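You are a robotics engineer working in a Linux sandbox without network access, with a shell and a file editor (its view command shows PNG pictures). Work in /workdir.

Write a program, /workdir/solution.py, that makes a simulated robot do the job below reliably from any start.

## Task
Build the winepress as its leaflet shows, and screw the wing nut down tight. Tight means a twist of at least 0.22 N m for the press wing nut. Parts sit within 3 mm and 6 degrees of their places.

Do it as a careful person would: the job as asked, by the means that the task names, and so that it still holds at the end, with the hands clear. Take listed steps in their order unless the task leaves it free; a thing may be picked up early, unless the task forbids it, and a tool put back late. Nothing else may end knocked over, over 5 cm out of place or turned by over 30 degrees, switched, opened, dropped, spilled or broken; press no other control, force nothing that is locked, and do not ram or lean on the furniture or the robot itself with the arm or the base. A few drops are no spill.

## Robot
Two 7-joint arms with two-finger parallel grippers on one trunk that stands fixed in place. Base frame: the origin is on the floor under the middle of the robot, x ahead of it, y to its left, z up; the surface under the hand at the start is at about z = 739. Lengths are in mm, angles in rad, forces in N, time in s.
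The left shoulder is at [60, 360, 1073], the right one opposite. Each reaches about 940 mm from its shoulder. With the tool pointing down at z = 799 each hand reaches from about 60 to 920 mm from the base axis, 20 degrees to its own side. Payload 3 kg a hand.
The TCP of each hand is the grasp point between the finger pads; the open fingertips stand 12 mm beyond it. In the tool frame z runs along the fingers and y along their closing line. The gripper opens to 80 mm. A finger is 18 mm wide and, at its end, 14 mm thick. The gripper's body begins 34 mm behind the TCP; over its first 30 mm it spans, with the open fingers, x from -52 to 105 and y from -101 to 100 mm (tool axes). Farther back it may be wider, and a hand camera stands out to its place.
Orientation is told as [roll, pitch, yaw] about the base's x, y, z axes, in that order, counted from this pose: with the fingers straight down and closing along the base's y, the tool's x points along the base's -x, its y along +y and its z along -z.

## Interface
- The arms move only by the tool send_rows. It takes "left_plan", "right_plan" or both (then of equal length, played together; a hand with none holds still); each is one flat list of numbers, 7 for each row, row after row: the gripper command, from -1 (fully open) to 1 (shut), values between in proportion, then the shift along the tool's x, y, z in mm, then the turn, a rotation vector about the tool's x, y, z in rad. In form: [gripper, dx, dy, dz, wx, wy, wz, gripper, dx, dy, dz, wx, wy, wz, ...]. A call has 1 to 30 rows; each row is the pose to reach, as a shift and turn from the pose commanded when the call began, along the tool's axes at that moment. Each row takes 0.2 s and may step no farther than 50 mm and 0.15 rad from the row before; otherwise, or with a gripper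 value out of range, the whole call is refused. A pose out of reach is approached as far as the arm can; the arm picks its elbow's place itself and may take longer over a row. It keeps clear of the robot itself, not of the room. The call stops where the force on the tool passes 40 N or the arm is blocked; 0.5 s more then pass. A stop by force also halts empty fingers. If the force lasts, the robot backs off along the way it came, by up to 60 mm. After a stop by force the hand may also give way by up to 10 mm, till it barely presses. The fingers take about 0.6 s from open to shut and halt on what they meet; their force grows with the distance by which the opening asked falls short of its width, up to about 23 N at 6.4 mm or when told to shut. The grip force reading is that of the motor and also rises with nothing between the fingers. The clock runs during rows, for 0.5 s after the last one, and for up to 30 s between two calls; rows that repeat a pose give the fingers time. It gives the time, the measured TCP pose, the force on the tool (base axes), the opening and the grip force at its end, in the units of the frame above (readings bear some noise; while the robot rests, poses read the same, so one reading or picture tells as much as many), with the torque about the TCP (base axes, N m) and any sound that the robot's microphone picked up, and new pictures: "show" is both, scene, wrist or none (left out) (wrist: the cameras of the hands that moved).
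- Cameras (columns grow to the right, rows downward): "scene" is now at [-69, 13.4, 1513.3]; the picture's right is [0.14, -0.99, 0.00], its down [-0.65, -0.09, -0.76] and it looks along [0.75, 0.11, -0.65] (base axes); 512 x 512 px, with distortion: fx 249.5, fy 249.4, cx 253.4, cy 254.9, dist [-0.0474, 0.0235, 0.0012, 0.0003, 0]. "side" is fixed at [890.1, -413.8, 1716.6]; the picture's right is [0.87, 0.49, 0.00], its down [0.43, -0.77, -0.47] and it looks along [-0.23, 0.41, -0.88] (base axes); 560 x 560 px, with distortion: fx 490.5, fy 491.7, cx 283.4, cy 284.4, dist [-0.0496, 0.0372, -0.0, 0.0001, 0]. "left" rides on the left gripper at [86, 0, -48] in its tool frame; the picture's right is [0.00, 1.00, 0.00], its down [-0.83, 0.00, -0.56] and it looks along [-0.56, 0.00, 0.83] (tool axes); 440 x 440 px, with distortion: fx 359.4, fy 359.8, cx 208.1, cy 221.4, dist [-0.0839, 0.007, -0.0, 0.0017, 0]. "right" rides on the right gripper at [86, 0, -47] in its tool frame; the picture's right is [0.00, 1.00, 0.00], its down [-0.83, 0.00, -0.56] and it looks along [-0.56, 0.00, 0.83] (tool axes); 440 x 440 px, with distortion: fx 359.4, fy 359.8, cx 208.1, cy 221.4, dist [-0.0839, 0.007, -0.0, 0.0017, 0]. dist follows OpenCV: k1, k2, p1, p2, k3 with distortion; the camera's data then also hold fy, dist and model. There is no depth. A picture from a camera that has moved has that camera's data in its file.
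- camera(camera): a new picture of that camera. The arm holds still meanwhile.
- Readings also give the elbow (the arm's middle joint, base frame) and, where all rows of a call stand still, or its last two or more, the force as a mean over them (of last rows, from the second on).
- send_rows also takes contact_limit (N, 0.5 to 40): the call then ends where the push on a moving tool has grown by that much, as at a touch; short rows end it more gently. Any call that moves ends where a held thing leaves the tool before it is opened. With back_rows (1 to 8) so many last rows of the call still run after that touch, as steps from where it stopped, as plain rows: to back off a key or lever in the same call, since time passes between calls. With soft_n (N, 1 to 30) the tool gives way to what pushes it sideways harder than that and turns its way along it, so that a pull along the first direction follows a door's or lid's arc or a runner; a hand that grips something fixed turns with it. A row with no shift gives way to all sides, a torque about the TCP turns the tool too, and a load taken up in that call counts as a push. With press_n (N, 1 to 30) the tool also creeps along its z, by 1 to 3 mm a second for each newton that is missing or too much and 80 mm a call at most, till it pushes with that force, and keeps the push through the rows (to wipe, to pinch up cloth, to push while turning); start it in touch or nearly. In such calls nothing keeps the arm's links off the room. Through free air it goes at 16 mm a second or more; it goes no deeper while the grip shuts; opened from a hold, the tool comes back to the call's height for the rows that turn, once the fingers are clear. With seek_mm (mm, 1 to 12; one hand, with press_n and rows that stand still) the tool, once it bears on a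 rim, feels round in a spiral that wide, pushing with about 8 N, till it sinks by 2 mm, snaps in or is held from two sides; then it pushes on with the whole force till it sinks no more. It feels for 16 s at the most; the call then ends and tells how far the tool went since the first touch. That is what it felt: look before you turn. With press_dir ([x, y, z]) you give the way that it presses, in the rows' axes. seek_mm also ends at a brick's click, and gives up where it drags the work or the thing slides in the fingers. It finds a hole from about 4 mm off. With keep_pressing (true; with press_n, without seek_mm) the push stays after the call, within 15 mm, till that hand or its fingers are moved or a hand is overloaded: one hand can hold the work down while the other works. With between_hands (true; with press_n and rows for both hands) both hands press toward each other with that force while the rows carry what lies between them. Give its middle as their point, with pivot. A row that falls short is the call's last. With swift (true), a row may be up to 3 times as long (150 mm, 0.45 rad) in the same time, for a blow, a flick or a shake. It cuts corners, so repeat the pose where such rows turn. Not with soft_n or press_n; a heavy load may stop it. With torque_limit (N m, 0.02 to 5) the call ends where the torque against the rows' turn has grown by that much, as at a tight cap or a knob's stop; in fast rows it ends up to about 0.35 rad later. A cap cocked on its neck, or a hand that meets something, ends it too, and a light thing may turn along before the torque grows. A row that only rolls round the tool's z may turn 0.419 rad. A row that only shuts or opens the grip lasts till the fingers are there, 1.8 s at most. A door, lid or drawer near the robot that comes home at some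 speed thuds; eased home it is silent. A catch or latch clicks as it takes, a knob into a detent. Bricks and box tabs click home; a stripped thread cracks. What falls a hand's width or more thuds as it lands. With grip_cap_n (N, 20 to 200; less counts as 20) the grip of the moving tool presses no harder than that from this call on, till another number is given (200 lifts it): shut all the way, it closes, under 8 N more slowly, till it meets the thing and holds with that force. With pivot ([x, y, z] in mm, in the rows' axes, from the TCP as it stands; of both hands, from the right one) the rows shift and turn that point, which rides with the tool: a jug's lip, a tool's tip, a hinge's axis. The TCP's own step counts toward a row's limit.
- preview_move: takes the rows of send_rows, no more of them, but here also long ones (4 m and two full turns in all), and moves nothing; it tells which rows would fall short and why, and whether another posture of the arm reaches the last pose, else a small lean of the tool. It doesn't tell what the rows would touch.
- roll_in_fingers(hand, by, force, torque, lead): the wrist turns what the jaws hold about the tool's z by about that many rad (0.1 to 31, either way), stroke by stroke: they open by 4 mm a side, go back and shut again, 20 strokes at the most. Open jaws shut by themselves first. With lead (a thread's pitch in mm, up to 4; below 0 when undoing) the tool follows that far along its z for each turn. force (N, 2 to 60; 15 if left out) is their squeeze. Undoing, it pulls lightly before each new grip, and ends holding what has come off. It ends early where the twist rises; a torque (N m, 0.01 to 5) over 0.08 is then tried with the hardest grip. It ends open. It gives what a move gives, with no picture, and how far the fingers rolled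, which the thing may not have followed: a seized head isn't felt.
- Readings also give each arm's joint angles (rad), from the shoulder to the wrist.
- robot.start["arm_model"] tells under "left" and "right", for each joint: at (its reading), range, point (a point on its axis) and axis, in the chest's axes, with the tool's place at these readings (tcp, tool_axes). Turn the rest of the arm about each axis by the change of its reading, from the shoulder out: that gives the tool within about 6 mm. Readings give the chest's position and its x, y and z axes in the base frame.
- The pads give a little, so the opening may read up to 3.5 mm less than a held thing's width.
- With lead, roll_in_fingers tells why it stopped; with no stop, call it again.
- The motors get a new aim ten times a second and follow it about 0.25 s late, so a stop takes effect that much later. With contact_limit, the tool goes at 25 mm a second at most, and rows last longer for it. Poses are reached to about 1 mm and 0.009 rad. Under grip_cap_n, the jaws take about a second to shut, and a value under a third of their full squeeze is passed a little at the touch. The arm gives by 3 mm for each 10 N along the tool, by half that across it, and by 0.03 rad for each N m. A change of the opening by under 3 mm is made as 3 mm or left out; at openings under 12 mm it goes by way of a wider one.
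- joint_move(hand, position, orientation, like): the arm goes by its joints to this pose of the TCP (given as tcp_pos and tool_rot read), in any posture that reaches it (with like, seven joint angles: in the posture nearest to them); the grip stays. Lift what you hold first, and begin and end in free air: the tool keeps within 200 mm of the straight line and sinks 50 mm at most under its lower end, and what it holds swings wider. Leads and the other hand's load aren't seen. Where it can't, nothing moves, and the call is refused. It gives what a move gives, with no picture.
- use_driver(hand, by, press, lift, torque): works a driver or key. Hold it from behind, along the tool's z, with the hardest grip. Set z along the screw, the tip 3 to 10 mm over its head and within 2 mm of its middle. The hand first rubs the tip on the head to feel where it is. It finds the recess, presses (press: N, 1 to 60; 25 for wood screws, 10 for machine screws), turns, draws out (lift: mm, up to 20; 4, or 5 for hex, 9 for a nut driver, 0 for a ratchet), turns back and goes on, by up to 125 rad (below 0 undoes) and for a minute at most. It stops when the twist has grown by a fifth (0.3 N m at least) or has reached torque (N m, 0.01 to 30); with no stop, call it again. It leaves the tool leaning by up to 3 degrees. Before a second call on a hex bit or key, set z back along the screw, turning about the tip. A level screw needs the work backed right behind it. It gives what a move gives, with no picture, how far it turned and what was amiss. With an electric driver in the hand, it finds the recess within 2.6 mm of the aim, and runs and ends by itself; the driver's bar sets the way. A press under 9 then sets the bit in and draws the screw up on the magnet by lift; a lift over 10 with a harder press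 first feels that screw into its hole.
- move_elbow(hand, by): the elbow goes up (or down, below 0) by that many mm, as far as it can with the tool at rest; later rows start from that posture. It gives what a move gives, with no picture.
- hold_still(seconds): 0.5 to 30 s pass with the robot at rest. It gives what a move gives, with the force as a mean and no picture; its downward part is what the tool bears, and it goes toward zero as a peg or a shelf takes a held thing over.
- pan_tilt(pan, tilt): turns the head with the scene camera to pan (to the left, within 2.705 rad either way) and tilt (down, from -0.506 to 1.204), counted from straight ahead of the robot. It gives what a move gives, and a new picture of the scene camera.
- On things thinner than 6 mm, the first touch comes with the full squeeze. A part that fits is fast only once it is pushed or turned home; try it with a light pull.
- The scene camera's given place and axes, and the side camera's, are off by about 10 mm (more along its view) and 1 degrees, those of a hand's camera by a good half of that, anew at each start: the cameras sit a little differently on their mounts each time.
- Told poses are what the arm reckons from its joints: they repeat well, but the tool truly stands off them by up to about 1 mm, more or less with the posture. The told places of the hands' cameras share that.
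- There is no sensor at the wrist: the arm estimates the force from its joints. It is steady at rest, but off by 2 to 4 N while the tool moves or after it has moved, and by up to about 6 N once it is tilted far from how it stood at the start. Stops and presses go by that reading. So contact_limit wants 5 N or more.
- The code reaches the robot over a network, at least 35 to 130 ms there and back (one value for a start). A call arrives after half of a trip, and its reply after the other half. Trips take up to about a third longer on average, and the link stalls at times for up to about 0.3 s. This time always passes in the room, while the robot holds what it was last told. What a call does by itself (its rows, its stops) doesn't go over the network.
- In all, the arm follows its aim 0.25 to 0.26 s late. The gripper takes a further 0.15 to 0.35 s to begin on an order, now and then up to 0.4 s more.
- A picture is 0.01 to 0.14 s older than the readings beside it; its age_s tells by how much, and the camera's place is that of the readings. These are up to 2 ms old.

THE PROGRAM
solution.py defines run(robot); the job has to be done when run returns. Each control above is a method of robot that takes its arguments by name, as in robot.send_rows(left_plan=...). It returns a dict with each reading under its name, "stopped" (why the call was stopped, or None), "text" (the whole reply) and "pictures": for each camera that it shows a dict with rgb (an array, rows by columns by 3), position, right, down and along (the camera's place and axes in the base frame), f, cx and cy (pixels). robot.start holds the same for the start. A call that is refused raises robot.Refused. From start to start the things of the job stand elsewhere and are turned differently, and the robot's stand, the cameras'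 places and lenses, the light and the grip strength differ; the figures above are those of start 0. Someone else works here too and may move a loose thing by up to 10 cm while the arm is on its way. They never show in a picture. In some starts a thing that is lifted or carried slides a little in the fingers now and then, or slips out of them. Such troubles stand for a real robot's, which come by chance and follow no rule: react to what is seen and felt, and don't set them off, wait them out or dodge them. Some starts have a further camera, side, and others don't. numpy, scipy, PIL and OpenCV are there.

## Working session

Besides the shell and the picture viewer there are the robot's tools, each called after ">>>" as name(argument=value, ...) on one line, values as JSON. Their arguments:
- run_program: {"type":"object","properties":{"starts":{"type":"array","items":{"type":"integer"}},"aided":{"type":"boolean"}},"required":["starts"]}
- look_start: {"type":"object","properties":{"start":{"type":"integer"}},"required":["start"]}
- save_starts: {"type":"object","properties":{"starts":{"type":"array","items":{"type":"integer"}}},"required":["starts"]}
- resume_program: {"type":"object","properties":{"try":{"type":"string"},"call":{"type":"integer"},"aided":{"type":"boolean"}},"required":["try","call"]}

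Start 0 reads:
t: 0.0
left_tcp_pos: [464.8, 223.5, 1100.6]
left_tool_rot: [0.0, 0.0, 0.002]
left_force: [0.0, 0.0, 0.0]
left_torque: [0.0, 0.0, 0.0]
left_finger_gap: 80.0
left_grip_force: 0.0
left_joint angles: [0.155, -0.393, 0.155, 2.398, 0.066, 1.133, 0.272]
left_elbow: [13.0, 355.0, 1396.0]
right_tcp_pos: [591.9, -194.2, 1037.9]
right_tool_rot: [0.0, 0.0, 0.0]
right_force: [0.0, 0.0, 0.0]
right_torque: [0.0, 0.0, 0.0]
right_finger_gap: 80.0
right_grip_force: 0.1
right_joint angles: [0.215, 0.061, 0.089, 2.08, -0.007, 1.0, 0.307]
right_elbow: [158.1, -331.2, 1383.0]
chest position: [-0.2, 0.2, 1073.0]
chest axes: [[1.0, 0.0, 0.0], [0.0, 1.0, 0.0], [0.0, 0.0, 1.0]]
head pan, tilt: [0.14, 0.71]
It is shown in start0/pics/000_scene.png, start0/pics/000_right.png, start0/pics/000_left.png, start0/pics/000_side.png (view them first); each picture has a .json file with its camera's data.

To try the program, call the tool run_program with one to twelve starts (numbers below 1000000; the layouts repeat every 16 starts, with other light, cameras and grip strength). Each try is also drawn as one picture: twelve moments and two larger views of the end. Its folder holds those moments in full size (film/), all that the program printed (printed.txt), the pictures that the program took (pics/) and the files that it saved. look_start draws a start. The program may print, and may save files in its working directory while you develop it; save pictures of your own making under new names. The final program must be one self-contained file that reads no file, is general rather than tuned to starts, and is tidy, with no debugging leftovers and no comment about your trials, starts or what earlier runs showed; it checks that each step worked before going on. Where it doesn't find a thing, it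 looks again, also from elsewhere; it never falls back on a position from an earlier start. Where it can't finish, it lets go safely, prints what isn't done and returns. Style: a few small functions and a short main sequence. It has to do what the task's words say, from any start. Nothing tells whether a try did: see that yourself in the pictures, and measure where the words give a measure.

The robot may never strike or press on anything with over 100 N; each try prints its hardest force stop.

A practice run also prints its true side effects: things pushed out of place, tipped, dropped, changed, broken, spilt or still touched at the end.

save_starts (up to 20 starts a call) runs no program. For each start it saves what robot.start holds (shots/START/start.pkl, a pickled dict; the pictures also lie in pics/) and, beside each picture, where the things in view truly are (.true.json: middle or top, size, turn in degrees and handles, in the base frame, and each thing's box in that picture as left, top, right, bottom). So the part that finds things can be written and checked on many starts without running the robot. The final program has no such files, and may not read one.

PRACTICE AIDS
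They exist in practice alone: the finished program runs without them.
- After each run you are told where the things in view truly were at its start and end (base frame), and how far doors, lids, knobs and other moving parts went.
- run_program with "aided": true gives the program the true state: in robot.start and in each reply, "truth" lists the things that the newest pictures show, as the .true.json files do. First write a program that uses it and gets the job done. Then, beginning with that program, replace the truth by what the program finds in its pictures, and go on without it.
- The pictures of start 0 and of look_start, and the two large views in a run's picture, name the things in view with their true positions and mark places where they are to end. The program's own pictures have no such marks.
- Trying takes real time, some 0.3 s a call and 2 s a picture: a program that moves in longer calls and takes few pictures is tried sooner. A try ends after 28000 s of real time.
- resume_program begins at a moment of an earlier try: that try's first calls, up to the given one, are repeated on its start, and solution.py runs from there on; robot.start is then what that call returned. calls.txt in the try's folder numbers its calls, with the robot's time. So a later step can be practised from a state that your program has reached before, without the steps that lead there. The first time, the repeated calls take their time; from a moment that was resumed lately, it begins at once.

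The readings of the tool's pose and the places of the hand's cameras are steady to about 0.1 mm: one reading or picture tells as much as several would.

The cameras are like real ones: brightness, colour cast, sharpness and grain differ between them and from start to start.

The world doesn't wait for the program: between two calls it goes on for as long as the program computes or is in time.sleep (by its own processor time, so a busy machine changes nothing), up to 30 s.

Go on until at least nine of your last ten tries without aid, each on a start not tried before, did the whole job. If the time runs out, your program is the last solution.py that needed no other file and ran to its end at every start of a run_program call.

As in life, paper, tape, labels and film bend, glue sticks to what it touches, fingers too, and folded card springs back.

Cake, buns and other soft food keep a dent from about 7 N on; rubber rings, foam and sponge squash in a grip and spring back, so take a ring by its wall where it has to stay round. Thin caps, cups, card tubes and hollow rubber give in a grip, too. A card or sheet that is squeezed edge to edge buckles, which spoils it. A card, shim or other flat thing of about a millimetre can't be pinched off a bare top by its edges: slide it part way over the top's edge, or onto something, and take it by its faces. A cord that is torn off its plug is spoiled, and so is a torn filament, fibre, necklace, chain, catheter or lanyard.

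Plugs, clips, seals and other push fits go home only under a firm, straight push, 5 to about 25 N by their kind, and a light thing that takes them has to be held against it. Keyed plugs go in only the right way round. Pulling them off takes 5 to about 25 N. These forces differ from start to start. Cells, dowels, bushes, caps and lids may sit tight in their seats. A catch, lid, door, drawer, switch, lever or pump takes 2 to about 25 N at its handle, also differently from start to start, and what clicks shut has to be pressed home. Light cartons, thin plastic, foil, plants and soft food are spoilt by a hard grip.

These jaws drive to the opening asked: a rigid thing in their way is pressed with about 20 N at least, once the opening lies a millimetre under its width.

```bash
cd /workdir; ls -laR . | head -50; cat start0/pics/*.json | head -150; nproc; free -g; python3 -V
```

```text
.:
total 16
drwxr-xr-x  4 agent agent 4096 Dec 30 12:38 .
drwxr-xr-x 22 root  root  4096 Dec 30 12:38 ..
drwxr-xr-x  2 agent agent 4096 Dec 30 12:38 pics
drwxr-xr-x  3 agent agent 4096 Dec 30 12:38 start0

./pics:
total 8
drwxr-xr-x 2 agent agent 4096 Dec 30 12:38 .
drwxr-xr-x 4 agent agent 4096 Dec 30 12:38 ..

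./start0:
total 12
drwxr-xr-x 3 agent agent 4096 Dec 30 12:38 .
drwxr-xr-x 4 agent agent 4096 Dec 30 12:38 ..
drwxr-xr-x 2 agent agent 4096 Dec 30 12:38 pics

./start0/pics:
total 1348
drwxr-xr-x 2 agent agent   4096 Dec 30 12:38 .
drwxr-xr-x 3 agent agent   4096 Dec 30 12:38 ..
-rw-r--r-- 1 agent agent    266 Jan  1  1970 000_left.json
-rw-r--r-- 1 agent agent 231748 Jan  1  1970 000_left.png
-rw-r--r-- 1 agent agent    269 Jan  1  1970 000_right.json
-rw-r--r-- 1 agent agent 289982 Jan  1  1970 000_right.png
-rw-r--r-- 1 agent agent    273 Jan  1  1970 000_scene.json
-rw-r--r-- 1 agent agent 408376 Jan  1  1970 000_scene.png
-rw-r--r-- 1 agent agent    272 Jan  1  1970 000_side.json
-rw-r--r-- 1 agent agent 418142 Jan  1  1970 000_side.png
{"position": [378.8, 223.2, 1147.8], "right": [-0.001, 1.0, 0.0005], "down": [0.8269, 0.0005, 0.5624], "along": [0.5624, 0.001, -0.8269], "f": 359.4, "cx": 208.1, "cy": 221.4, "fy": 359.8, "dist": [-0.0839, 0.007, -0.0, 0.0017, 0], "model": "radial", "age_s": 0.067}{"position": [506.8, -193.7, 1085.5], "right": [-0.0004, 1.0, 0.0009], "down": [0.8265, -0.0001, 0.5629], "along": [0.5629, 0.001, -0.8266], "f": 359.4, "cx": 208.1, "cy": 221.4, "fy": 359.8, "dist": [-0.0839, 0.007, -0.0, 0.0017, 0], "model": "radial", "age_s": 0.073}{"position": [-69.0, 13.4, 1513.3], "right": [0.1389, -0.9903, 0.0], "down": [-0.6462, -0.0906, -0.7577], "along": [0.7504, 0.1052, -0.6526], "f": 249.5, "cx": 253.4, "cy": 254.9, "fy": 249.4, "dist": [-0.0474, 0.0235, 0.0012, 0.0003, 0], "model": "radial", "age_s": 0.077}{"position": [890.1, -413.8, 1716.6], "right": [0.8722, 0.4892, 0.0], "down": [0.4322, -0.7704, -0.4687], "along": [-0.2293, 0.4088, -0.8834], "f": 490.5, "cx": 283.4, "cy": 284.4, "fy": 491.7, "dist": [-0.0496, 0.0372, -0.0, 0.0001, 0], "model":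 "radial", "age_s": 0.064}2
               total        used        free      shared  buff/cache   available
Mem:               3           0           3           0           0           3
Swap:              0           0           0
Python 3.13.15
```

View /workdir/start0/pics/000_scene.png

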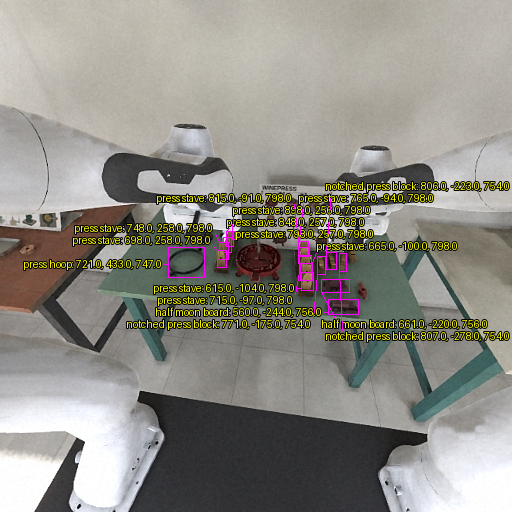

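View /workdir/start0/pics/000_side.png

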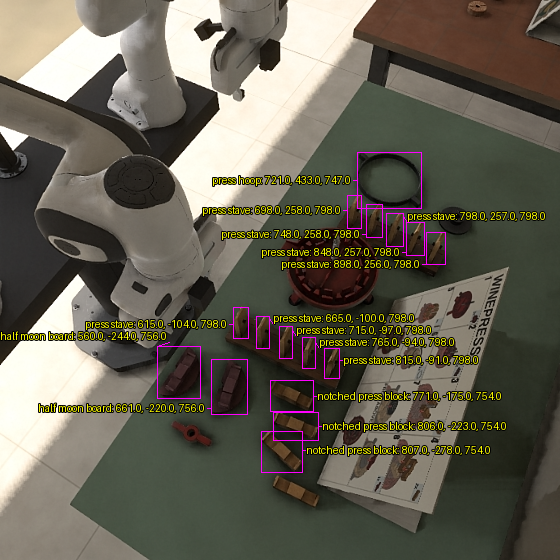

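View /workdir/start0/pics/000_left.png

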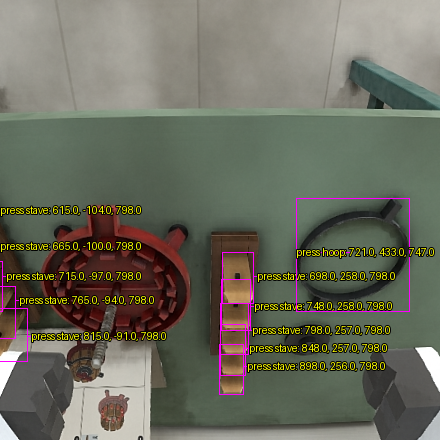

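View /workdir/start0/pics/000_right.png

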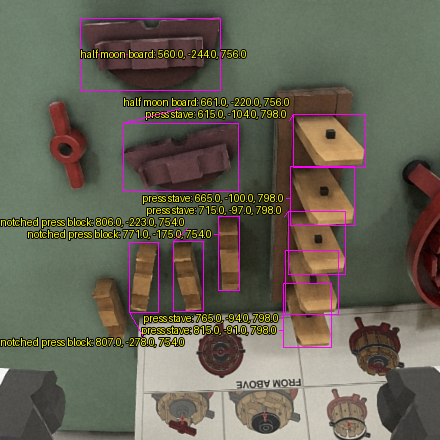

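>>> save_starts(starts=[0,1,2,3,4,5,6,7,8,9,10,11,12,13,14,15])

```text
shots/0: start.pkl, pics/000_scene.true.json, pics/000_right.true.json, pics/000_left.true.json, pics/000_side.true.json
shots/1: start.pkl, pics/000_scene.true.json, pics/000_right.true.json, pics/000_left.true.json, pics/000_side.true.json
shots/2: start.pkl, pics/000_scene.true.json, pics/000_right.true.json, pics/000_left.true.json, pics/000_side.true.json
shots/3: start.pkl, pics/000_scene.true.json, pics/000_right.true.json, pics/000_left.true.json, pics/000_side.true.json
shots/4: start.pkl, pics/000_scene.true.json, pics/000_right.true.json, pics/000_left.true.json, pics/000_side.true.json
shots/5: start.pkl, pics/000_scene.true.json, pics/000_right.true.json, pics/000_left.true.json, pics/000_side.true.json
shots/6: start.pkl, pics/000_scene.true.json, pics/000_right.true.json, pics/000_left.true.json, pics/000_side.true.json
shots/7: start.pkl, pics/000_scene.true.json, pics/000_right.true.json, pics/000_left.true.json, pics/000_side.true.json
shots/8: start.pkl, pics/000_scene.true.json, pics/000_right.true.json, pics/000_left.true.json, pics/000_side.true.json
shots/9: start.pkl, pics/000_scene.true.json, pics/000_right.true.json, pics/000_left.true.json, pics/000_side.true.json
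shots/10: start.pkl, pics/000_scene.true.json, pics/000_right.true.json, pics/000_left.true.json, pics/000_side.true.json
shots/11: start.pkl, pics/000_scene.true.json, pics/000_right.true.json, pics/000_left.true.json, pics/000_side.true.json
shots/12: start.pkl, pics/000_scene.true.json, pics/000_right.true.json, pics/000_left.true.json, pics/000_side.true.json
shots/13: start.pkl, pics/000_scene.true.json, pics/000_right.true.json, pics/000_left.true.json, pics/000_side.true.json
shots/14: start.pkl, pics/000_scene.true.json, pics/000_right.true.json, pics/000_left.true.json, pics/000_side.true.json
shots/15: start.pkl, pics/000_scene.true.json, pics/000_right.true.json, pics/000_left.true.json, pics/000_side.true.json
```

```bash
cd /workdir; ls -R shots/0; cat shots/0/pics/000_side.true.json; echo; python3 -c "
import pickle
d=pickle.load(open('shots/0/start.pkl','rb'))
for k,v in d.items():
    if k=='pictures':
        for c,p in v.items(): print(c,{a:(b if a!='rgb' else b.shape) for a,b in p.items()})
    else: print(k,':',v)
"; pip list 2>/dev/null
```

```text
shots/0:
pics
start.pkl

shots/0/pics:
000_left.json
000_left.png
000_left.true.json
000_right.json
000_right.png
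000_right.true.json
000_scene.json
000_scene.png
000_scene.true.json
000_side.json
000_side.png
000_side.true.json
{"time_s": 0.0, "things": [{"name": "press stave", "centre": [698.0, 258.0, 798.0], "size": [22.0, 34.0, 98.0], "yaw": 0.0, "tilt": 0, "foot_top_z": [749.0, 847.0], "box": [347, 195, 361, 228]}, {"name": "press stave", "centre": [748.0, 258.0, 798.0], "size": [22.0, 34.0, 98.0], "yaw": 0.0, "tilt": 0, "foot_top_z": [749.0, 847.0], "box": [366, 204, 382, 237]}, {"name": "press stave", "centre": [798.0, 257.0, 798.0], "size": [22.0, 34.0, 98.0], "yaw": 0.0, "tilt": 0, "foot_top_z": [749.0, 847.0], "box": [386, 213, 403, 246]}, {"name": "press stave", "centre": [848.0, 257.0, 798.0], "size": [22.0, 34.0, 98.0], "yaw": 0.0, "tilt": 0, "foot_top_z": [749.0, 847.0], "box": [406, 222, 424, 255]}, {"name": "press stave", "centre": [898.0, 256.0, 798.0], "size": [22.0, 34.0, 98.0], "yaw": 0.0, "tilt": 0, "foot_top_z": [749.0, 847.0], "box": [426, 232, 445, 264]}, {"name": "press stave", "centre": [615.0, -104.0, 798.0], "size": [22.0, 34.0, 98.0], "yaw": 4.0, "tilt": 0, "foot_top_z": [749.0, 847.0], "box": [233, 307, 248, 338]}, {"name": "press stave", "centre": [665.0, -100.0, 798.0], "size": [22.0, 34.0, 98.0], "yaw": 4.0, "tilt": 0, "foot_top_z": [749.0, 847.0], "box": [256, 316, 269, 348]}, {"name": "press stave", "centre": [715.0, -97.0, 798.0], "size": [22.0, 34.0, 98.0], "yaw": 4.0, "tilt": 0, "foot_top_z": [749.0, 847.0], "box": [279, 326, 292, 358]}, {"name": "press stave", "centre": [765.0, -94.0, 798.0], "size": [22.0, 34.0, 98.0], "yaw": 4.0, "tilt": 0, "foot_top_z": [749.0, 847.0], "box": [302, 337, 315, 368]}, {"name": "press stave", "centre": [815.0, -91.0, 798.0], "size": [22.0, 34.0, 98.0], "yaw": 4.0, "tilt": 0, "foot_top_z": [749.0, 847.0], "box":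 [324, 348, 339, 378]}, {"name": "press hoop", "centre": [721.0, 433.0, 747.0], "size": [212.0, 160.0, 16.0], "yaw": -22.0, "tilt": 0, "foot_top_z": [739.0, 755.0], "box": [357, 152, 421, 208]}, {"name": "half moon board", "centre": [560.0, -244.0, 756.0], "size": [113.0, 54.0, 34.0], "yaw": -89.0, "tilt": 0, "foot_top_z": [739.0, 773.0], "box": [157, 346, 200, 398]}, {"name": "half moon board", "centre": [661.0, -220.0, 756.0], "size": [113.0, 54.0, 34.0], "yaw": -77.0, "tilt": 0, "foot_top_z": [739.0, 773.0], "box": [211, 359, 247, 414]}, {"name": "notched press block", "centre": [771.0, -175.0, 754.0], "size": [84.0, 20.0, 30.0], "yaw": 3.0, "tilt": 0, "foot_top_z": [739.0, 769.0], "box": [270, 380, 313, 411]}, {"name": "notched press block", "centre": [806.0, -223.0, 754.0], "size": [84.0, 20.0, 30.0], "yaw": 8.0, "tilt": 0, "foot_top_z": [739.0, 769.0], "box": [273, 412, 318, 440]}, {"name": "notched press block", "centre": [807.0, -278.0, 754.0], "size": [84.0, 20.0, 30.0], "yaw": -12.0, "tilt": 0, "foot_top_z": [739.0, 769.0], "box": [261, 431, 302, 472]}]}
stopped : None
text : t: 0.0
left_tcp_pos: [464.8, 223.5, 1100.6]
left_tool_rot: [0.0, 0.0, 0.002]
left_force: [0.0, 0.0, 0.0]
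left_torque: [0.0, 0.0, 0.0]
left_finger_gap: 80.0
left_grip_force: 0.0
left_joint angles: [0.155, -0.393, 0.155, 2.398, 0.066, 1.133, 0.272]
left_elbow: [13.0, 355.0, 1396.0]
right_tcp_pos: [591.9, -194.2, 1037.9]
right_tool_rot: [0.0, 0.0, 0.0]
right_force: [0.0, 0.0, 0.0]
right_torque: [0.0, 0.0, 0.0]
right_finger_gap: 80.0
right_grip_force: 0.1
right_joint angles: [0.215, 0.061, 0.089, 2.08, -0.007, 1.0, 0.307]
right_elbow: [158.1, -331.2, 1383.0]
chest position: [-0.2, 0.2, 1073.0]
chest axes: [[1.0, 0.0, 0.0], [0.0, 1.0, 0.0], [0.0, 0.0, 1.0]]
head pan, tilt: [0.14, 0.71]
t : 0.0
left_tcp_pos : [464.8, 223.5, 1100.6]
left_tool_rot : [0.0, 0.0, 0.002]
left_force : [0.0, 0.0, 0.0]
left_torque : [0.0, 0.0, 0.0]
left_finger_gap : 80.0
left_grip_force : 0.0
left_joint angles : [0.155, -0.393, 0.155, 2.398, 0.066, 1.133, 0.272]
left_elbow : [13.0, 355.0, 1396.0]
right_tcp_pos : [591.9, -194.2, 1037.9]
right_tool_rot : [0.0, 0.0, 0.0]
right_force : [0.0, 0.0, 0.0]
right_torque : [0.0, 0.0, 0.0]
right_finger_gap : 80.0
right_grip_force : 0.1
right_joint angles : [0.215, 0.061, 0.089, 2.08, -0.007, 1.0, 0.307]
right_elbow : [158.1, -331.2, 1383.0]
chest position : [-0.2, 0.2, 1073.0]
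chest axes : [[1.0, 0.0, 0.0], [0.0, 1.0, 0.0], [0.0, 0.0, 1.0]]
head pan, tilt : [0.14, 0.71]
scene {'position': array([ -69. ,   13.4, 1513.3]), 'right': array([ 0.1389, -0.9903,  0.    ]), 'down': array([-0.6462, -0.0906, -0.7577]), 'along': array([ 0.7504,  0.1052, -0.6526]), 'f': 249.5, 'cx': 253.4, 'cy': 254.9, 'fy': 249.4, 'dist': array([-0.0474,  0.0235,  0.0012,  0.0003,  0.    ]), 'model': 'radial', 'age_s': 0.077, 'rgb': (512, 512, 3)}
right {'position': array([ 506.8, -193.7, 1085.5]), 'right': array([-4.e-04,  1.e+00,  9.e-04]), 'down': array([ 8.265e-01, -1.000e-04,  5.629e-01]), 'along': array([ 0.5629,  0.001 , -0.8266]), 'f': 359.4, 'cx': 208.1, 'cy': 221.4, 'fy': 359.8, 'dist': array([-0.0839,  0.007 , -0.    ,  0.0017,  0.    ]), 'model': 'radial', 'age_s': 0.073, 'rgb': (440, 440, 3)}
left {'position': array([ 378.8,  223.2, 1147.8]), 'right': array([-1.e-03,  1.e+00,  5.e-04]), 'down': array([8.269e-01, 5.000e-04, 5.624e-01]), 'along': array([ 0.5624,  0.001 , -0.8269]), 'f': 359.4, 'cx': 208.1, 'cy': 221.4, 'fy': 359.8, 'dist': array([-0.0839,  0.007 , -0.    ,  0.0017,  0.    ]), 'model': 'radial', 'age_s': 0.067, 'rgb': (440, 440, 3)}
side {'position': array([ 890.1, -413.8, 1716.6]), 'right': array([0.8722, 0.4892, 0.    ]), 'down': array([ 0.4322, -0.7704, -0.4687]), 'along': array([-0.2293,  0.4088, -0.8834]), 'f': 490.5, 'cx': 283.4, 'cy': 284.4, 'fy': 491.7, 'dist': array([-0.0496,  0.0372, -0.    ,  0.0001,  0.    ]), 'model': 'radial', 'age_s': 0.064, 'rgb': (560, 560, 3)}
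arm_model : {'left': {'at': [0.15516, -0.39305, 0.15481, 2.39878, 0.06615, 1.13272, 0.27192], 'range': [[-2.86234, 2.86234], [-1.72788, 1.72788], [-2.86234, 2.86234], [0.10472, 3.03687], [-2.86234, 2.86234], [-0.57596, 3.12414], [-3.64774, 2.07694]], 'point': [[60.0, 360.0, 0.0], [60.0, 360.0, 0.0], [-59.6, 378.7, 291.9], [12.9, 354.5, 323.1], [380.1, 247.0, 234.7], [380.1, 247.0, 234.7], [464.9, 223.5, 127.6]], 'axis': [[0.0, 0.0, -1.0], [0.1546, 0.988, 0.0], [0.3784, -0.0592, -0.9238], [0.2935, 0.9542, 0.059], [-0.8725, 0.2421, 0.4245], [0.267, 0.9637, -0.0007], [0.0005, 0.0006, 1.0]], 'slides': [False, False, False, False, False, False, False], 'tcp': [464.8, 223.4, 27.6], 'tool_axes': [[-1.0, -0.0016, 0.0005], [-0.0016, 1.0, -0.0006], [-0.0005, -0.0006, -1.0]]}, 'right': {'at': [0.21415, 0.06196, 0.08919, 2.08078, -0.00681, 0.99972, 0.30648], 'range': [[-2.86234, 2.86234], [-1.72788, 1.72788], [-2.86234, 2.86234], [0.10472, 3.03687], [-2.86234, 2.86234], [-0.57596, 3.12414], [-3.64774, 2.07694]], 'point': [[60.0, -360.0, 0.0], [60.0, -360.0, 0.0], [79.1, -355.8, 315.4], [157.7, -331.2, 310.3], [508.3, -220.8, 172.0], [508.3, -220.8, 172.0], [592.1, -194.2, 64.9]], 'axis': [[0.0, 0.0, 1.0], [-0.2126, 0.9771, 0.0], [0.0604, 0.0131, 0.9981], [-0.2986, 0.9544, 0.0055], [0.8018, 0.2539, -0.541], [-0.3021, 0.9533, -0.0002], [-0.0004, -0.0003, -1.0]], 'slides': [False, False, False, False, False, False, False], 'tcp': [592.1, -194.3, -35.1], 'tool_axes': [[-1.0, -0.0005, 0.0004], [-0.0005, 1.0, -0.0003], [-0.0004, -0.0003, -1.0]]}}
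```

```bash
cd /workdir; python3 -c "
import cv2,numpy as np, scipy, PIL
print(cv2.__version__, np.__version__, scipy.__version__, PIL.__version__)
import json
for s in range(16):
    seen={}
    for c in ['scene','side','left','right']:
        try: d=json.load(open(f'shots/{s}/pics/000_{c}.true.json'))
        except: continue
        for t in d['things']:
            seen[(t['name'],tuple(t['centre']))]=t
    print('START',s)
    for k,t in sorted(seen.items()):
        print('  ',{a:b for a,b in t.items() if a!='box'}) if s<2 or 'stave' not in t['name'] else None
" | head -120; python3 -c "import torch" ; python3 -c "import sklearn"; python3 -c "import mujoco"; python3 -c "import matplotlib"; python3 -c "import numba"; which gcc g++ cc
```

```text
4.12.0 2.3.5 1.16.1 12.3.0
START 0
   {'name': 'half moon board', 'centre': [560.0, -244.0, 756.0], 'size': [113.0, 54.0, 34.0], 'yaw': -89.0, 'tilt': 0, 'foot_top_z': [739.0, 773.0]}
   {'name': 'half moon board', 'centre': [661.0, -220.0, 756.0], 'size': [113.0, 54.0, 34.0], 'yaw': -77.0, 'tilt': 0, 'foot_top_z': [739.0, 773.0]}
   {'name': 'notched press block', 'centre': [771.0, -175.0, 754.0], 'size': [84.0, 20.0, 30.0], 'yaw': 3.0, 'tilt': 0, 'foot_top_z': [739.0, 769.0]}
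   {'name': 'notched press block', 'centre': [806.0, -223.0, 754.0], 'size': [84.0, 20.0, 30.0], 'yaw': 8.0, 'tilt': 0, 'foot_top_z': [739.0, 769.0]}
   {'name': 'notched press block', 'centre': [807.0, -278.0, 754.0], 'size': [84.0, 20.0, 30.0], 'yaw': -12.0, 'tilt': 0, 'foot_top_z': [739.0, 769.0]}
   {'name': 'press hoop', 'centre': [721.0, 433.0, 747.0], 'size': [212.0, 160.0, 16.0], 'yaw': -22.0, 'tilt': 0, 'foot_top_z': [739.0, 755.0]}
   {'name': 'press stave', 'centre': [615.0, -104.0, 798.0], 'size': [22.0, 34.0, 98.0], 'yaw': 4.0, 'tilt': 0, 'foot_top_z': [749.0, 847.0]}
   {'name': 'press stave', 'centre': [665.0, -100.0, 798.0], 'size': [22.0, 34.0, 98.0], 'yaw': 4.0, 'tilt': 0, 'foot_top_z': [749.0, 847.0]}
   {'name': 'press stave', 'centre': [698.0, 258.0, 798.0], 'size': [22.0, 34.0, 98.0], 'yaw': 0.0, 'tilt': 0, 'foot_top_z': [749.0, 847.0]}
   {'name': 'press stave', 'centre': [715.0, -97.0, 798.0], 'size': [22.0, 34.0, 98.0], 'yaw': 4.0, 'tilt': 0, 'foot_top_z': [749.0, 847.0]}
   {'name': 'press stave', 'centre': [748.0, 258.0, 798.0], 'size': [22.0, 34.0, 98.0], 'yaw': 0.0, 'tilt': 0, 'foot_top_z': [749.0, 847.0]}
   {'name': 'press stave', 'centre': [765.0, -94.0, 798.0], 'size': [22.0, 34.0, 98.0], 'yaw': 4.0, 'tilt': 0, 'foot_top_z': [749.0, 847.0]}
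   {'name': 'press stave', 'centre': [798.0, 257.0, 798.0], 'size': [22.0, 34.0, 98.0], 'yaw': 0.0, 'tilt': 0, 'foot_top_z': [749.0, 847.0]}
   {'name': 'press stave', 'centre': [815.0, -91.0, 798.0], 'size': [22.0, 34.0, 98.0], 'yaw': 4.0, 'tilt': 0, 'foot_top_z': [749.0, 847.0]}
   {'name': 'press stave', 'centre': [848.0, 257.0, 798.0], 'size': [22.0, 34.0, 98.0], 'yaw': 0.0, 'tilt': 0, 'foot_top_z': [749.0, 847.0]}
   {'name': 'press stave', 'centre': [898.0, 256.0, 798.0], 'size': [22.0, 34.0, 98.0], 'yaw': 0.0, 'tilt': 0, 'foot_top_z': [749.0, 847.0]}
START 1
   {'name': 'half moon board', 'centre': [603.0, -160.0, 756.0], 'size': [113.0, 54.0, 34.0], 'yaw': -86.0, 'tilt': 0, 'foot_top_z': [739.0, 773.0]}
   {'name': 'half moon board', 'centre': [689.0, -208.0, 756.0], 'size': [113.0, 54.0, 34.0], 'yaw': -104.0, 'tilt': 0, 'foot_top_z': [739.0, 773.0]}
   {'name': 'notched press block', 'centre': [793.0, -271.0, 754.0], 'size': [84.0, 20.0, 30.0], 'yaw': 8.0, 'tilt': 0, 'foot_top_z': [739.0, 769.0]}
   {'name': 'notched press block', 'centre': [799.0, -220.0, 754.0], 'size': [84.0, 20.0, 30.0], 'yaw': -7.0, 'tilt': 0, 'foot_top_z': [739.0, 769.0]}
   {'name': 'notched press block', 'centre': [806.0, -159.0, 754.0], 'size': [84.0, 20.0, 30.0], 'yaw': 9.0, 'tilt': 0, 'foot_top_z': [739.0, 769.0]}
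   {'name': 'press hoop', 'centre': [694.0, 479.0, 747.0], 'size': [212.0, 160.0, 16.0], 'yaw': 1.0, 'tilt': 0, 'foot_top_z': [739.0, 755.0]}
   {'name': 'press stave', 'centre': [611.0, 275.0, 798.0], 'size': [22.0, 34.0, 98.0], 'yaw': -7.0, 'tilt': 0, 'foot_top_z': [749.0, 847.0]}
   {'name': 'press stave', 'centre': [661.0, 269.0, 798.0], 'size': [22.0, 34.0, 98.0], 'yaw': -7.0, 'tilt': 0, 'foot_top_z': [749.0, 847.0]}
   {'name': 'press stave', 'centre': [678.0, -82.0, 798.0], 'size': [22.0, 34.0, 98.0], 'yaw': 7.0, 'tilt': 0, 'foot_top_z': [749.0, 847.0]}
   {'name': 'press stave', 'centre': [710.0, 263.0, 798.0], 'size': [22.0, 34.0, 98.0], 'yaw': -7.0, 'tilt': 0, 'foot_top_z': [749.0, 847.0]}
   {'name': 'press stave', 'centre': [728.0, -76.0, 798.0], 'size': [22.0, 34.0, 98.0], 'yaw': 7.0, 'tilt': 0, 'foot_top_z': [749.0, 847.0]}
   {'name': 'press stave', 'centre': [760.0, 257.0, 798.0], 'size': [22.0, 34.0, 98.0], 'yaw': -7.0, 'tilt': 0, 'foot_top_z': [749.0, 847.0]}
   {'name': 'press stave', 'centre': [778.0, -70.0, 798.0], 'size': [22.0, 34.0, 98.0], 'yaw': 7.0, 'tilt': 0, 'foot_top_z': [749.0, 847.0]}
   {'name': 'press stave', 'centre': [810.0, 251.0, 798.0], 'size': [22.0, 34.0, 98.0], 'yaw': -7.0, 'tilt': 0, 'foot_top_z': [749.0, 847.0]}
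   {'name': 'press stave', 'centre': [827.0, -63.0, 798.0], 'size': [22.0, 34.0, 98.0], 'yaw': 7.0, 'tilt': 0, 'foot_top_z': [749.0, 847.0]}
   {'name': 'press stave', 'centre': [877.0, -57.0, 798.0], 'size': [22.0, 34.0, 98.0], 'yaw': 7.0, 'tilt': 0, 'foot_top_z': [749.0, 847.0]}
START 2
   {'name': 'half moon board', 'centre': [573.0, -188.0, 756.0], 'size': [113.0, 54.0, 34.0], 'yaw': -108.0, 'tilt': 0, 'foot_top_z': [739.0, 773.0]}
   {'name': 'half moon board', 'centre': [701.0, -248.0, 756.0], 'size': [113.0, 54.0, 34.0], 'yaw': -87.0, 'tilt': 0, 'foot_top_z': [739.0, 773.0]}
   {'name': 'notched press block', 'centre': [791.0, -231.0, 754.0], 'size': [84.0, 20.0, 30.0], 'yaw': -5.0, 'tilt': 0, 'foot_top_z': [739.0, 769.0]}
   {'name': 'notched press block', 'centre': [799.0, -286.0, 754.0], 'size': [84.0, 20.0, 30.0], 'yaw': -4.0, 'tilt': 0, 'foot_top_z': [739.0, 769.0]}
   {'name': 'notched press block', 'centre': [830.0, -167.0, 754.0], 'size': [84.0, 20.0, 30.0], 'yaw': -22.0, 'tilt': 0, 'foot_top_z': [739.0, 769.0]}
   {'name': 'press hoop', 'centre': [641.0, 454.0, 747.0], 'size': [212.0, 160.0, 16.0], 'yaw': -5.0, 'tilt': 0, 'foot_top_z': [739.0, 755.0]}
START 3
   {'name': 'half moon board', 'centre': [571.0, -254.0, 756.0], 'size': [113.0, 54.0, 34.0], 'yaw': -77.0, 'tilt': 0, 'foot_top_z': [739.0, 773.0]}
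   {'name': 'half moon board', 'centre': [674.0, -238.0, 756.0], 'size': [113.0, 54.0, 34.0], 'yaw': -92.0, 'tilt': 0, 'foot_top_z': [739.0, 773.0]}
   {'name': 'notched press block', 'centre': [783.0, -274.0, 754.0], 'size': [84.0, 20.0, 30.0], 'yaw': -12.0, 'tilt': 0, 'foot_top_z': [739.0, 769.0]}
   {'name': 'notched press block', 'centre': [804.0, -225.0, 754.0], 'size': [84.0, 20.0, 30.0], 'yaw': -7.0, 'tilt': 0, 'foot_top_z': [739.0, 769.0]}
   {'name': 'notched press block', 'centre': [825.0, -166.0, 754.0], 'size': [84.0, 20.0, 30.0], 'yaw': 7.0, 'tilt': 0, 'foot_top_z': [739.0, 769.0]}
   {'name': 'press hoop', 'centre': [660.0, 479.0, 747.0], 'size': [212.0, 160.0, 16.0], 'yaw': -6.0, 'tilt': 0, 'foot_top_z': [739.0, 755.0]}
START 4
   {'name': 'half moon board', 'centre': [602.0, -229.0, 756.0], 'size': [113.0, 54.0, 34.0], 'yaw': -77.0, 'tilt': 0, 'foot_top_z': [739.0, 773.0]}
   {'name': 'half moon board', 'centre': [691.0, -243.0, 756.0], 'size': [113.0, 54.0, 34.0], 'yaw': -85.0, 'tilt': 0, 'foot_top_z': [739.0, 773.0]}
   {'name': 'notched press block', 'centre': [821.0, -165.0, 754.0], 'size': [84.0, 20.0, 30.0], 'yaw': -10.0, 'tilt': 0, 'foot_top_z': [739.0, 769.0]}
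   {'name': 'notched press block', 'centre': [827.0, -282.0, 754.0], 'size': [84.0, 20.0, 30.0], 'yaw': 5.0, 'tilt': 0, 'foot_top_z': [739.0, 769.0]}
   {'name': 'notched press block', 'centre': [828.0, -220.0, 754.0], 'size': [84.0, 20.0, 30.0], 'yaw': 1.0, 'tilt': 0, 'foot_top_z': [739.0, 769.0]}
   {'name': 'press hoop', 'centre': [699.0, 491.0, 747.0], 'size': [212.0, 160.0, 16.0], 'yaw': -10.0, 'tilt': 0, 'foot_top_z': [739.0, 755.0]}
START 5
   {'name': 'half moon board', 'centre': [575.0, -142.0, 756.0], 'size': [113.0, 54.0, 34.0], 'yaw': -81.0, 'tilt': 0, 'foot_top_z': [739.0, 773.0]}
   {'name': 'half moon board', 'centre': [673.0, -205.0, 756.0], 'size': [113.0, 54.0, 34.0], 'yaw': -90.0, 'tilt': 0, 'foot_top_z': [739.0, 773.0]}
   {'name': 'notched press block', 'centre': [783.0, -198.0, 754.0], 'size': [84.0, 20.0, 30.0], 'yaw': -3.0, 'tilt': 0, 'foot_top_z': [739.0, 769.0]}
   {'name': 'notched press block', 'centre': [798.0, -155.0, 754.0], 'size': [84.0, 20.0, 30.0], 'yaw': -5.0, 'tilt': 0, 'foot_top_z': [739.0, 769.0]}
   {'name': 'notched press block', 'centre': [844.0, -245.0, 754.0], 'size': [84.0, 20.0, 30.0], 'yaw': 10.0, 'tilt': 0, 'foot_top_z': [739.0, 769.0]}
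   {'name': 'press hoop', 'centre': [719.0, 440.0, 747.0], 'size': [212.0, 160.0, 16.0], 'yaw': 0.0, 'tilt': 0, 'foot_top_z': [739.0, 755.0]}
START 6
   {'name': 'half moon board', 'centre': [592.0, -228.0, 756.0], 'size': [113.0, 54.0, 34.0], 'yaw': -84.0, 'tilt': 0, 'foot_top_z': [739.0, 773.0]}
   {'name': 'half moon board', 'centre': [669.0, -214.0, 756.0], 'size': [113.0, 54.0, 34.0], 'yaw': -88.0, 'tilt': 0, 'foot_top_z': [739.0, 773.0]}
   {'name': 'notched press block', 'centre': [777.0, -235.0, 754.0], 'size': [84.0, 20.0, 30.0], 'yaw': 1.0, 'tilt': 0, 'foot_top_z': [739.0, 769.0]}
   {'name': 'notched press block', 'centre': [779.0, -282.0, 754.0], 'size': [84.0, 20.0, 30.0], 'yaw': -2.0, 'tilt': 0, 'foot_top_z': [739.0, 769.0]}
   {'name': 'notched press block', 'centre': [828.0, -159.0, 754.0], 'size': [84.0, 20.0, 30.0], 'yaw': -31.0, 'tilt': 0, 'foot_top_z': [739.0, 769.0]}
   {'name': 'press hoop', 'centre': [734.0, 451.0, 747.0], 'size': [212.0, 160.0, 16.0], 'yaw': 1.0, 'tilt': 0, 'foot_top_z': [739.0, 755.0]}
START 7
   {'name': 'half moon board', 'centre': [571.0, -177.0, 756.0], 'size': [113.0, 54.0, 34.0], 'yaw': -99.0, 'tilt': 0, 'foot_top_z': [739.0, 773.0]}
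   {'name': 'half moon board', 'centre': [680.0, -214.0, 756.0], 'size': [113.0, 54.0, 34.0], 'yaw': -94.0, 'tilt': 0, 'foot_top_z': [739.0, 773.0]}
   {'name': 'notched press block', 'centre': [781.0, -274.0, 754.0], 'size': [84.0, 20.0, 30.0], 'yaw': 1.0, 'tilt': 0, 'foot_top_z': [739.0, 769.0]}
   {'name': 'notched press block', 'centre': [821.0, -156.0, 754.0], 'size': [84.0, 20.0, 30.0], 'yaw': -12.0, 'tilt': 0, 'foot_top_z': [739.0, 769.0]}
   {'name': 'notched press block', 'centre': [833.0, -220.0, 754.0], 'size': [84.0, 20.0, 30.0], 'yaw': 21.0, 'tilt': 0, 'foot_top_z': [739.0, 769.0]}
   {'name': 'press hoop', 'centre': [662.0, 488.0, 747.0], 'size': [212.0, 160.0, 16.0], 'yaw': -11.0, 'tilt': 0, 'foot_top_z': [739.0, 755.0]}
START 8
   {'name': 'half moon board', 'centre': [567.0, -137.0, 756.0], 'size': [113.0, 54.0, 34.0], 'yaw': -96.0, 'tilt': 0, 'foot_top_z': [739.0, 773.0]}
   {'name': 'half moon board', 'centre': [685.0, -215.0, 756.0], 'size': [113.0, 54.0, 34.0], 'yaw': -90.0, 'tilt': 0, 'foot_top_z': [739.0, 773.0]}
   {'name': 'notched press block', 'centre': [802.0, -232.0, 754.0], 'size': [84.0, 20.0, 30.0], 'yaw': 3.0, 'tilt': 0, 'foot_top_z': [739.0, 769.0]}
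   {'name': 'notched press block', 'centre': [817.0, -274.0, 754.0], 'size': [84.0, 20.0, 30.0], 'yaw': -6.0, 'tilt': 0, 'foot_top_z': [739.0, 769.0]}
   {'name': 'notched press block', 'centre': [839.0, -183.0, 754.0], 'size': [84.0, 20.0, 30.0], 'yaw': -3.0, 'tilt': 0, 'foot_top_z': [739.0, 769.0]}
   {'name': 'press hoop', 'centre': [672.0, 461.0, 747.0], 'size': [212.0, 160.0, 16.0], 'yaw': 14.0, 'tilt': 0, 'foot_top_z': [739.0, 755.0]}
START 9
   {'name': 'half moon board', 'centre': [583.0, -228.0, 756.0], 'size': [113.0, 54.0, 34.0], 'yaw': -97.0, 'tilt': 0, 'foot_top_z': [739.0, 773.0]}
   {'name': 'half moon board', 'centre': [682.0, -258.0, 756.0], 'size': [113.0, 54.0, 34.0], 'yaw': -107.0, 'tilt': 0, 'foot_top_z': [739.0, 773.0]}
   {'name': 'notched press block', 'centre': [746.0, -168.0, 754.0], 'size': [84.0, 20.0, 30.0], 'yaw': 5.0, 'tilt': 0, 'foot_top_z': [739.0, 769.0]}
   {'name': 'notched press block', 'centre': [804.0, -278.0, 754.0], 'size': [84.0, 20.0, 30.0], 'yaw': 5.0, 'tilt': 0, 'foot_top_z': [739.0, 769.0]}
   {'name': 'notched press block', 'centre': [838.0, -226.0, 754.0], 'size': [84.0, 20.0, 30.0], 'yaw': -7.0, 'tilt': 0, 'foot_top_z': [739.0, 769.0]}
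   {'name': 'press hoop', 'centre': [645.0, 471.0, 747.0], 'size': [212.0, 160.0, 16.0], 'yaw': 9.0, 'tilt': 0, 'foot_top_z': [739.0, 755.0]}
START 10
   {'name': 'half moon board', 'centre': [598.0, -233.0, 756.0], 'size': [113.0, 54.0, 34.0], 'yaw': -84.0, 'tilt': 0, 'foot_top_z': [739.0, 773.0]}
   {'name': 'half moon board', 'centre': [691.0, -216.0, 756.0], 'size': [113.0, 54.0, 34.0], 'yaw': -84.0, 'tilt': 0, 'foot_top_z': [739.0, 773.0]}
   {'name': 'notched press block', 'centre': [790.0, -222.0, 754.0], 'size': [84.0, 20.0, 30.0], 'yaw': 0.0, 'tilt': 0, 'foot_top_z': [739.0, 769.0]}
   {'name': 'notched press block', 'centre': [816.0, -178.0, 754.0], 'size': [84.0, 20.0, 30.0], 'yaw': -5.0, 'tilt': 0, 'foot_top_z': [739.0, 769.0]}
   {'name': 'notched press block', 'centre': [830.0, -288.0, 754.0], 'size': [84.0, 20.0, 30.0], 'yaw': 0.0, 'tilt': 0, 'foot_top_z': [739.0, 769.0]}
   {'name': 'press hoop', 'centre': [687.0, 455.0, 747.0], 'size': [212.0, 160.0, 16.0], 'yaw': 1.0, 'tilt': 0, 'foot_top_z': [739.0, 755.0]}
START 11
   {'name': 'half moon board', 'centre': [587.0, -242.0, 756.0], 'size': [113.0, 54.0, 34.0], 'yaw': -82.0, 'tilt': 0, 'foot_top_z': [739.0, 773.0]}
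   {'name': 'half moon board', 'centre': [702.0, -227.0, 756.0], 'size': [113.0, 54.0, 34.0], 'yaw': -86.0, 'tilt': 0, 'foot_top_z': [739.0, 773.0]}
   {'name': 'notched press block', 'centre': [793.0, -285.0, 754.0], 'size': [84.0, 20.0, 30.0], 'yaw': 0.0, 'tilt': 0, 'foot_top_z': [739.0, 769.0]}
   {'name': 'notched press block', 'centre': [842.0, -236.0, 754.0], 'size': [84.0, 20.0, 30.0], 'yaw': 4.0, 'tilt': 0, 'foot_top_z': [739.0, 769.0]}
   {'name': 'notched press block', 'centre': [857.0, -177.0, 754.0], 'size': [84.0, 20.0, 30.0], 'yaw': -7.0, 'tilt': 0, 'foot_top_z': [739.0, 769.0]}
   {'name': 'press hoop', 'centre': [669.0, 474.0, 747.0], 'size': [212.0, 160.0, 16.0], 'yaw': 9.0, 'tilt': 0, 'foot_top_z': [739.0, 755.0]}
START 12
   {'name': 'half moon board', 'centre': [594.0, -257.0, 756.0], 'size': [113.0, 54.0, 34.0], 'yaw': -76.0, 'tilt': 0, 'foot_top_z': [739.0, 773.0]}
   {'name': 'half moon board', 'centre': [690.0, -227.0, 756.0], 'size': [113.0, 54.0, 34.0], 'yaw': -79.0, 'tilt': 0, 'foot_top_z': [739.0, 773.0]}
   {'name': 'notched press block', 'centre': [784.0, -233.0, 754.0], 'size': [84.0, 20.0, 30.0], 'yaw': 3.0, 'tilt': 0, 'foot_top_z': [739.0, 769.0]}
   {'name': 'notched press block', 'centre': [793.0, -167.0, 754.0], 'size': [84.0, 20.0, 30.0], 'yaw': -1.0, 'tilt': 0, 'foot_top_z': [739.0, 769.0]}
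   {'name': 'notched press block', 'centre': [811.0, -289.0, 754.0], 'size': [84.0, 20.0, 30.0], 'yaw': -2.0, 'tilt': 0, 'foot_top_z': [739.0, 769.0]}
   {'name': 'press hoop', 'centre': [649.0, 484.0, 747.0], 'size': [212.0, 160.0, 16.0], 'yaw': 8.0, 'tilt': 0, 'foot_top_z': [739.0, 755.0]}
START 13
   {'name': 'half moon board', 'centre': [590.0, -228.0, 756.0], 'size': [113.0, 54.0, 34.0], 'yaw': -73.0, 'tilt': 0, 'foot_top_z': [739.0, 773.0]}
   {'name': 'half moon board', 'centre': [698.0, -236.0, 756.0], 'size': [113.0, 54.0, 34.0], 'yaw': -84.0, 'tilt': 0, 'foot_top_z': [739.0, 773.0]}
   {'name': 'notched press block', 'centre': [801.0, -225.0, 754.0], 'size': [84.0, 20.0, 30.0], 'yaw': 4.0, 'tilt': 0, 'foot_top_z': [739.0, 769.0]}
   {'name': 'notched press block', 'centre': [804.0, -283.0, 754.0], 'size': [84.0, 20.0, 30.0], 'yaw': 7.0, 'tilt': 0, 'foot_top_z': [739.0, 769.0]}
   {'name': 'notched press block', 'centre': [828.0, -174.0, 754.0], 'size': [84.0, 20.0, 30.0], 'yaw': 10.0, 'tilt': 0, 'foot_top_z': [739.0, 769.0]}
   {'name': 'press hoop', 'centre': [642.0, 432.0, 747.0], 'size': [212.0, 160.0, 16.0], 'yaw': -4.0, 'tilt': 0, 'foot_top_z': [739.0, 755.0]}
START 14Traceback (most recent call last):
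  File "<string>", line 1, in <module>
    import torch
ModuleNotFoundError: No module named 'torch'
Traceback (most recent call last):
  File "<string>", line 1, in <module>
    import sklearn
ModuleNotFoundError: No module named 'sklearn'
Traceback (most recent call last):
  File "<string>", line 1, in <module>
    import matplotlib
ModuleNotFoundError: No module named 'matplotlib'
Traceback (most recent call last):
  File "<string>", line 1, in <module>
    import numba
ModuleNotFoundError: No module named 'numba'
which: no gcc in (/usr/local/sbin:/usr/local/bin:/usr/sbin:/usr/bin:/sbin:/bin)
which: no g++ in (/usr/local/sbin:/usr/local/bin:/usr/sbin:/usr/bin:/sbin:/bin)
which: no cc in (/usr/local/sbin:/usr/local/bin:/usr/sbin:/usr/bin:/sbin:/bin)
```

```bash
cd /workdir; mkdir -p v; python3 -c "
import cv2,numpy as np
ims=[cv2.imread(f'shots/{s}/pics/000_side.png') for s in range(16)]
for k in range(2):
    m=np.vstack([np.hstack(ims[k*8+r*4:k*8+r*4+4]) for r in range(2)])
    cv2.imwrite(f'v/side{k}.png',m)
im=cv2.imread('shots/0/pics/000_side.png')[250:540,300:520]
cv2.imwrite('v/leaf.png',cv2.resize(cv2.rotate(im,cv2.ROTATE_90_COUNTERCLOCKWISE),None,fx=4,fy=4,interpolation=cv2.INTER_CUBIC))
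"
```

```text
(no output)
```

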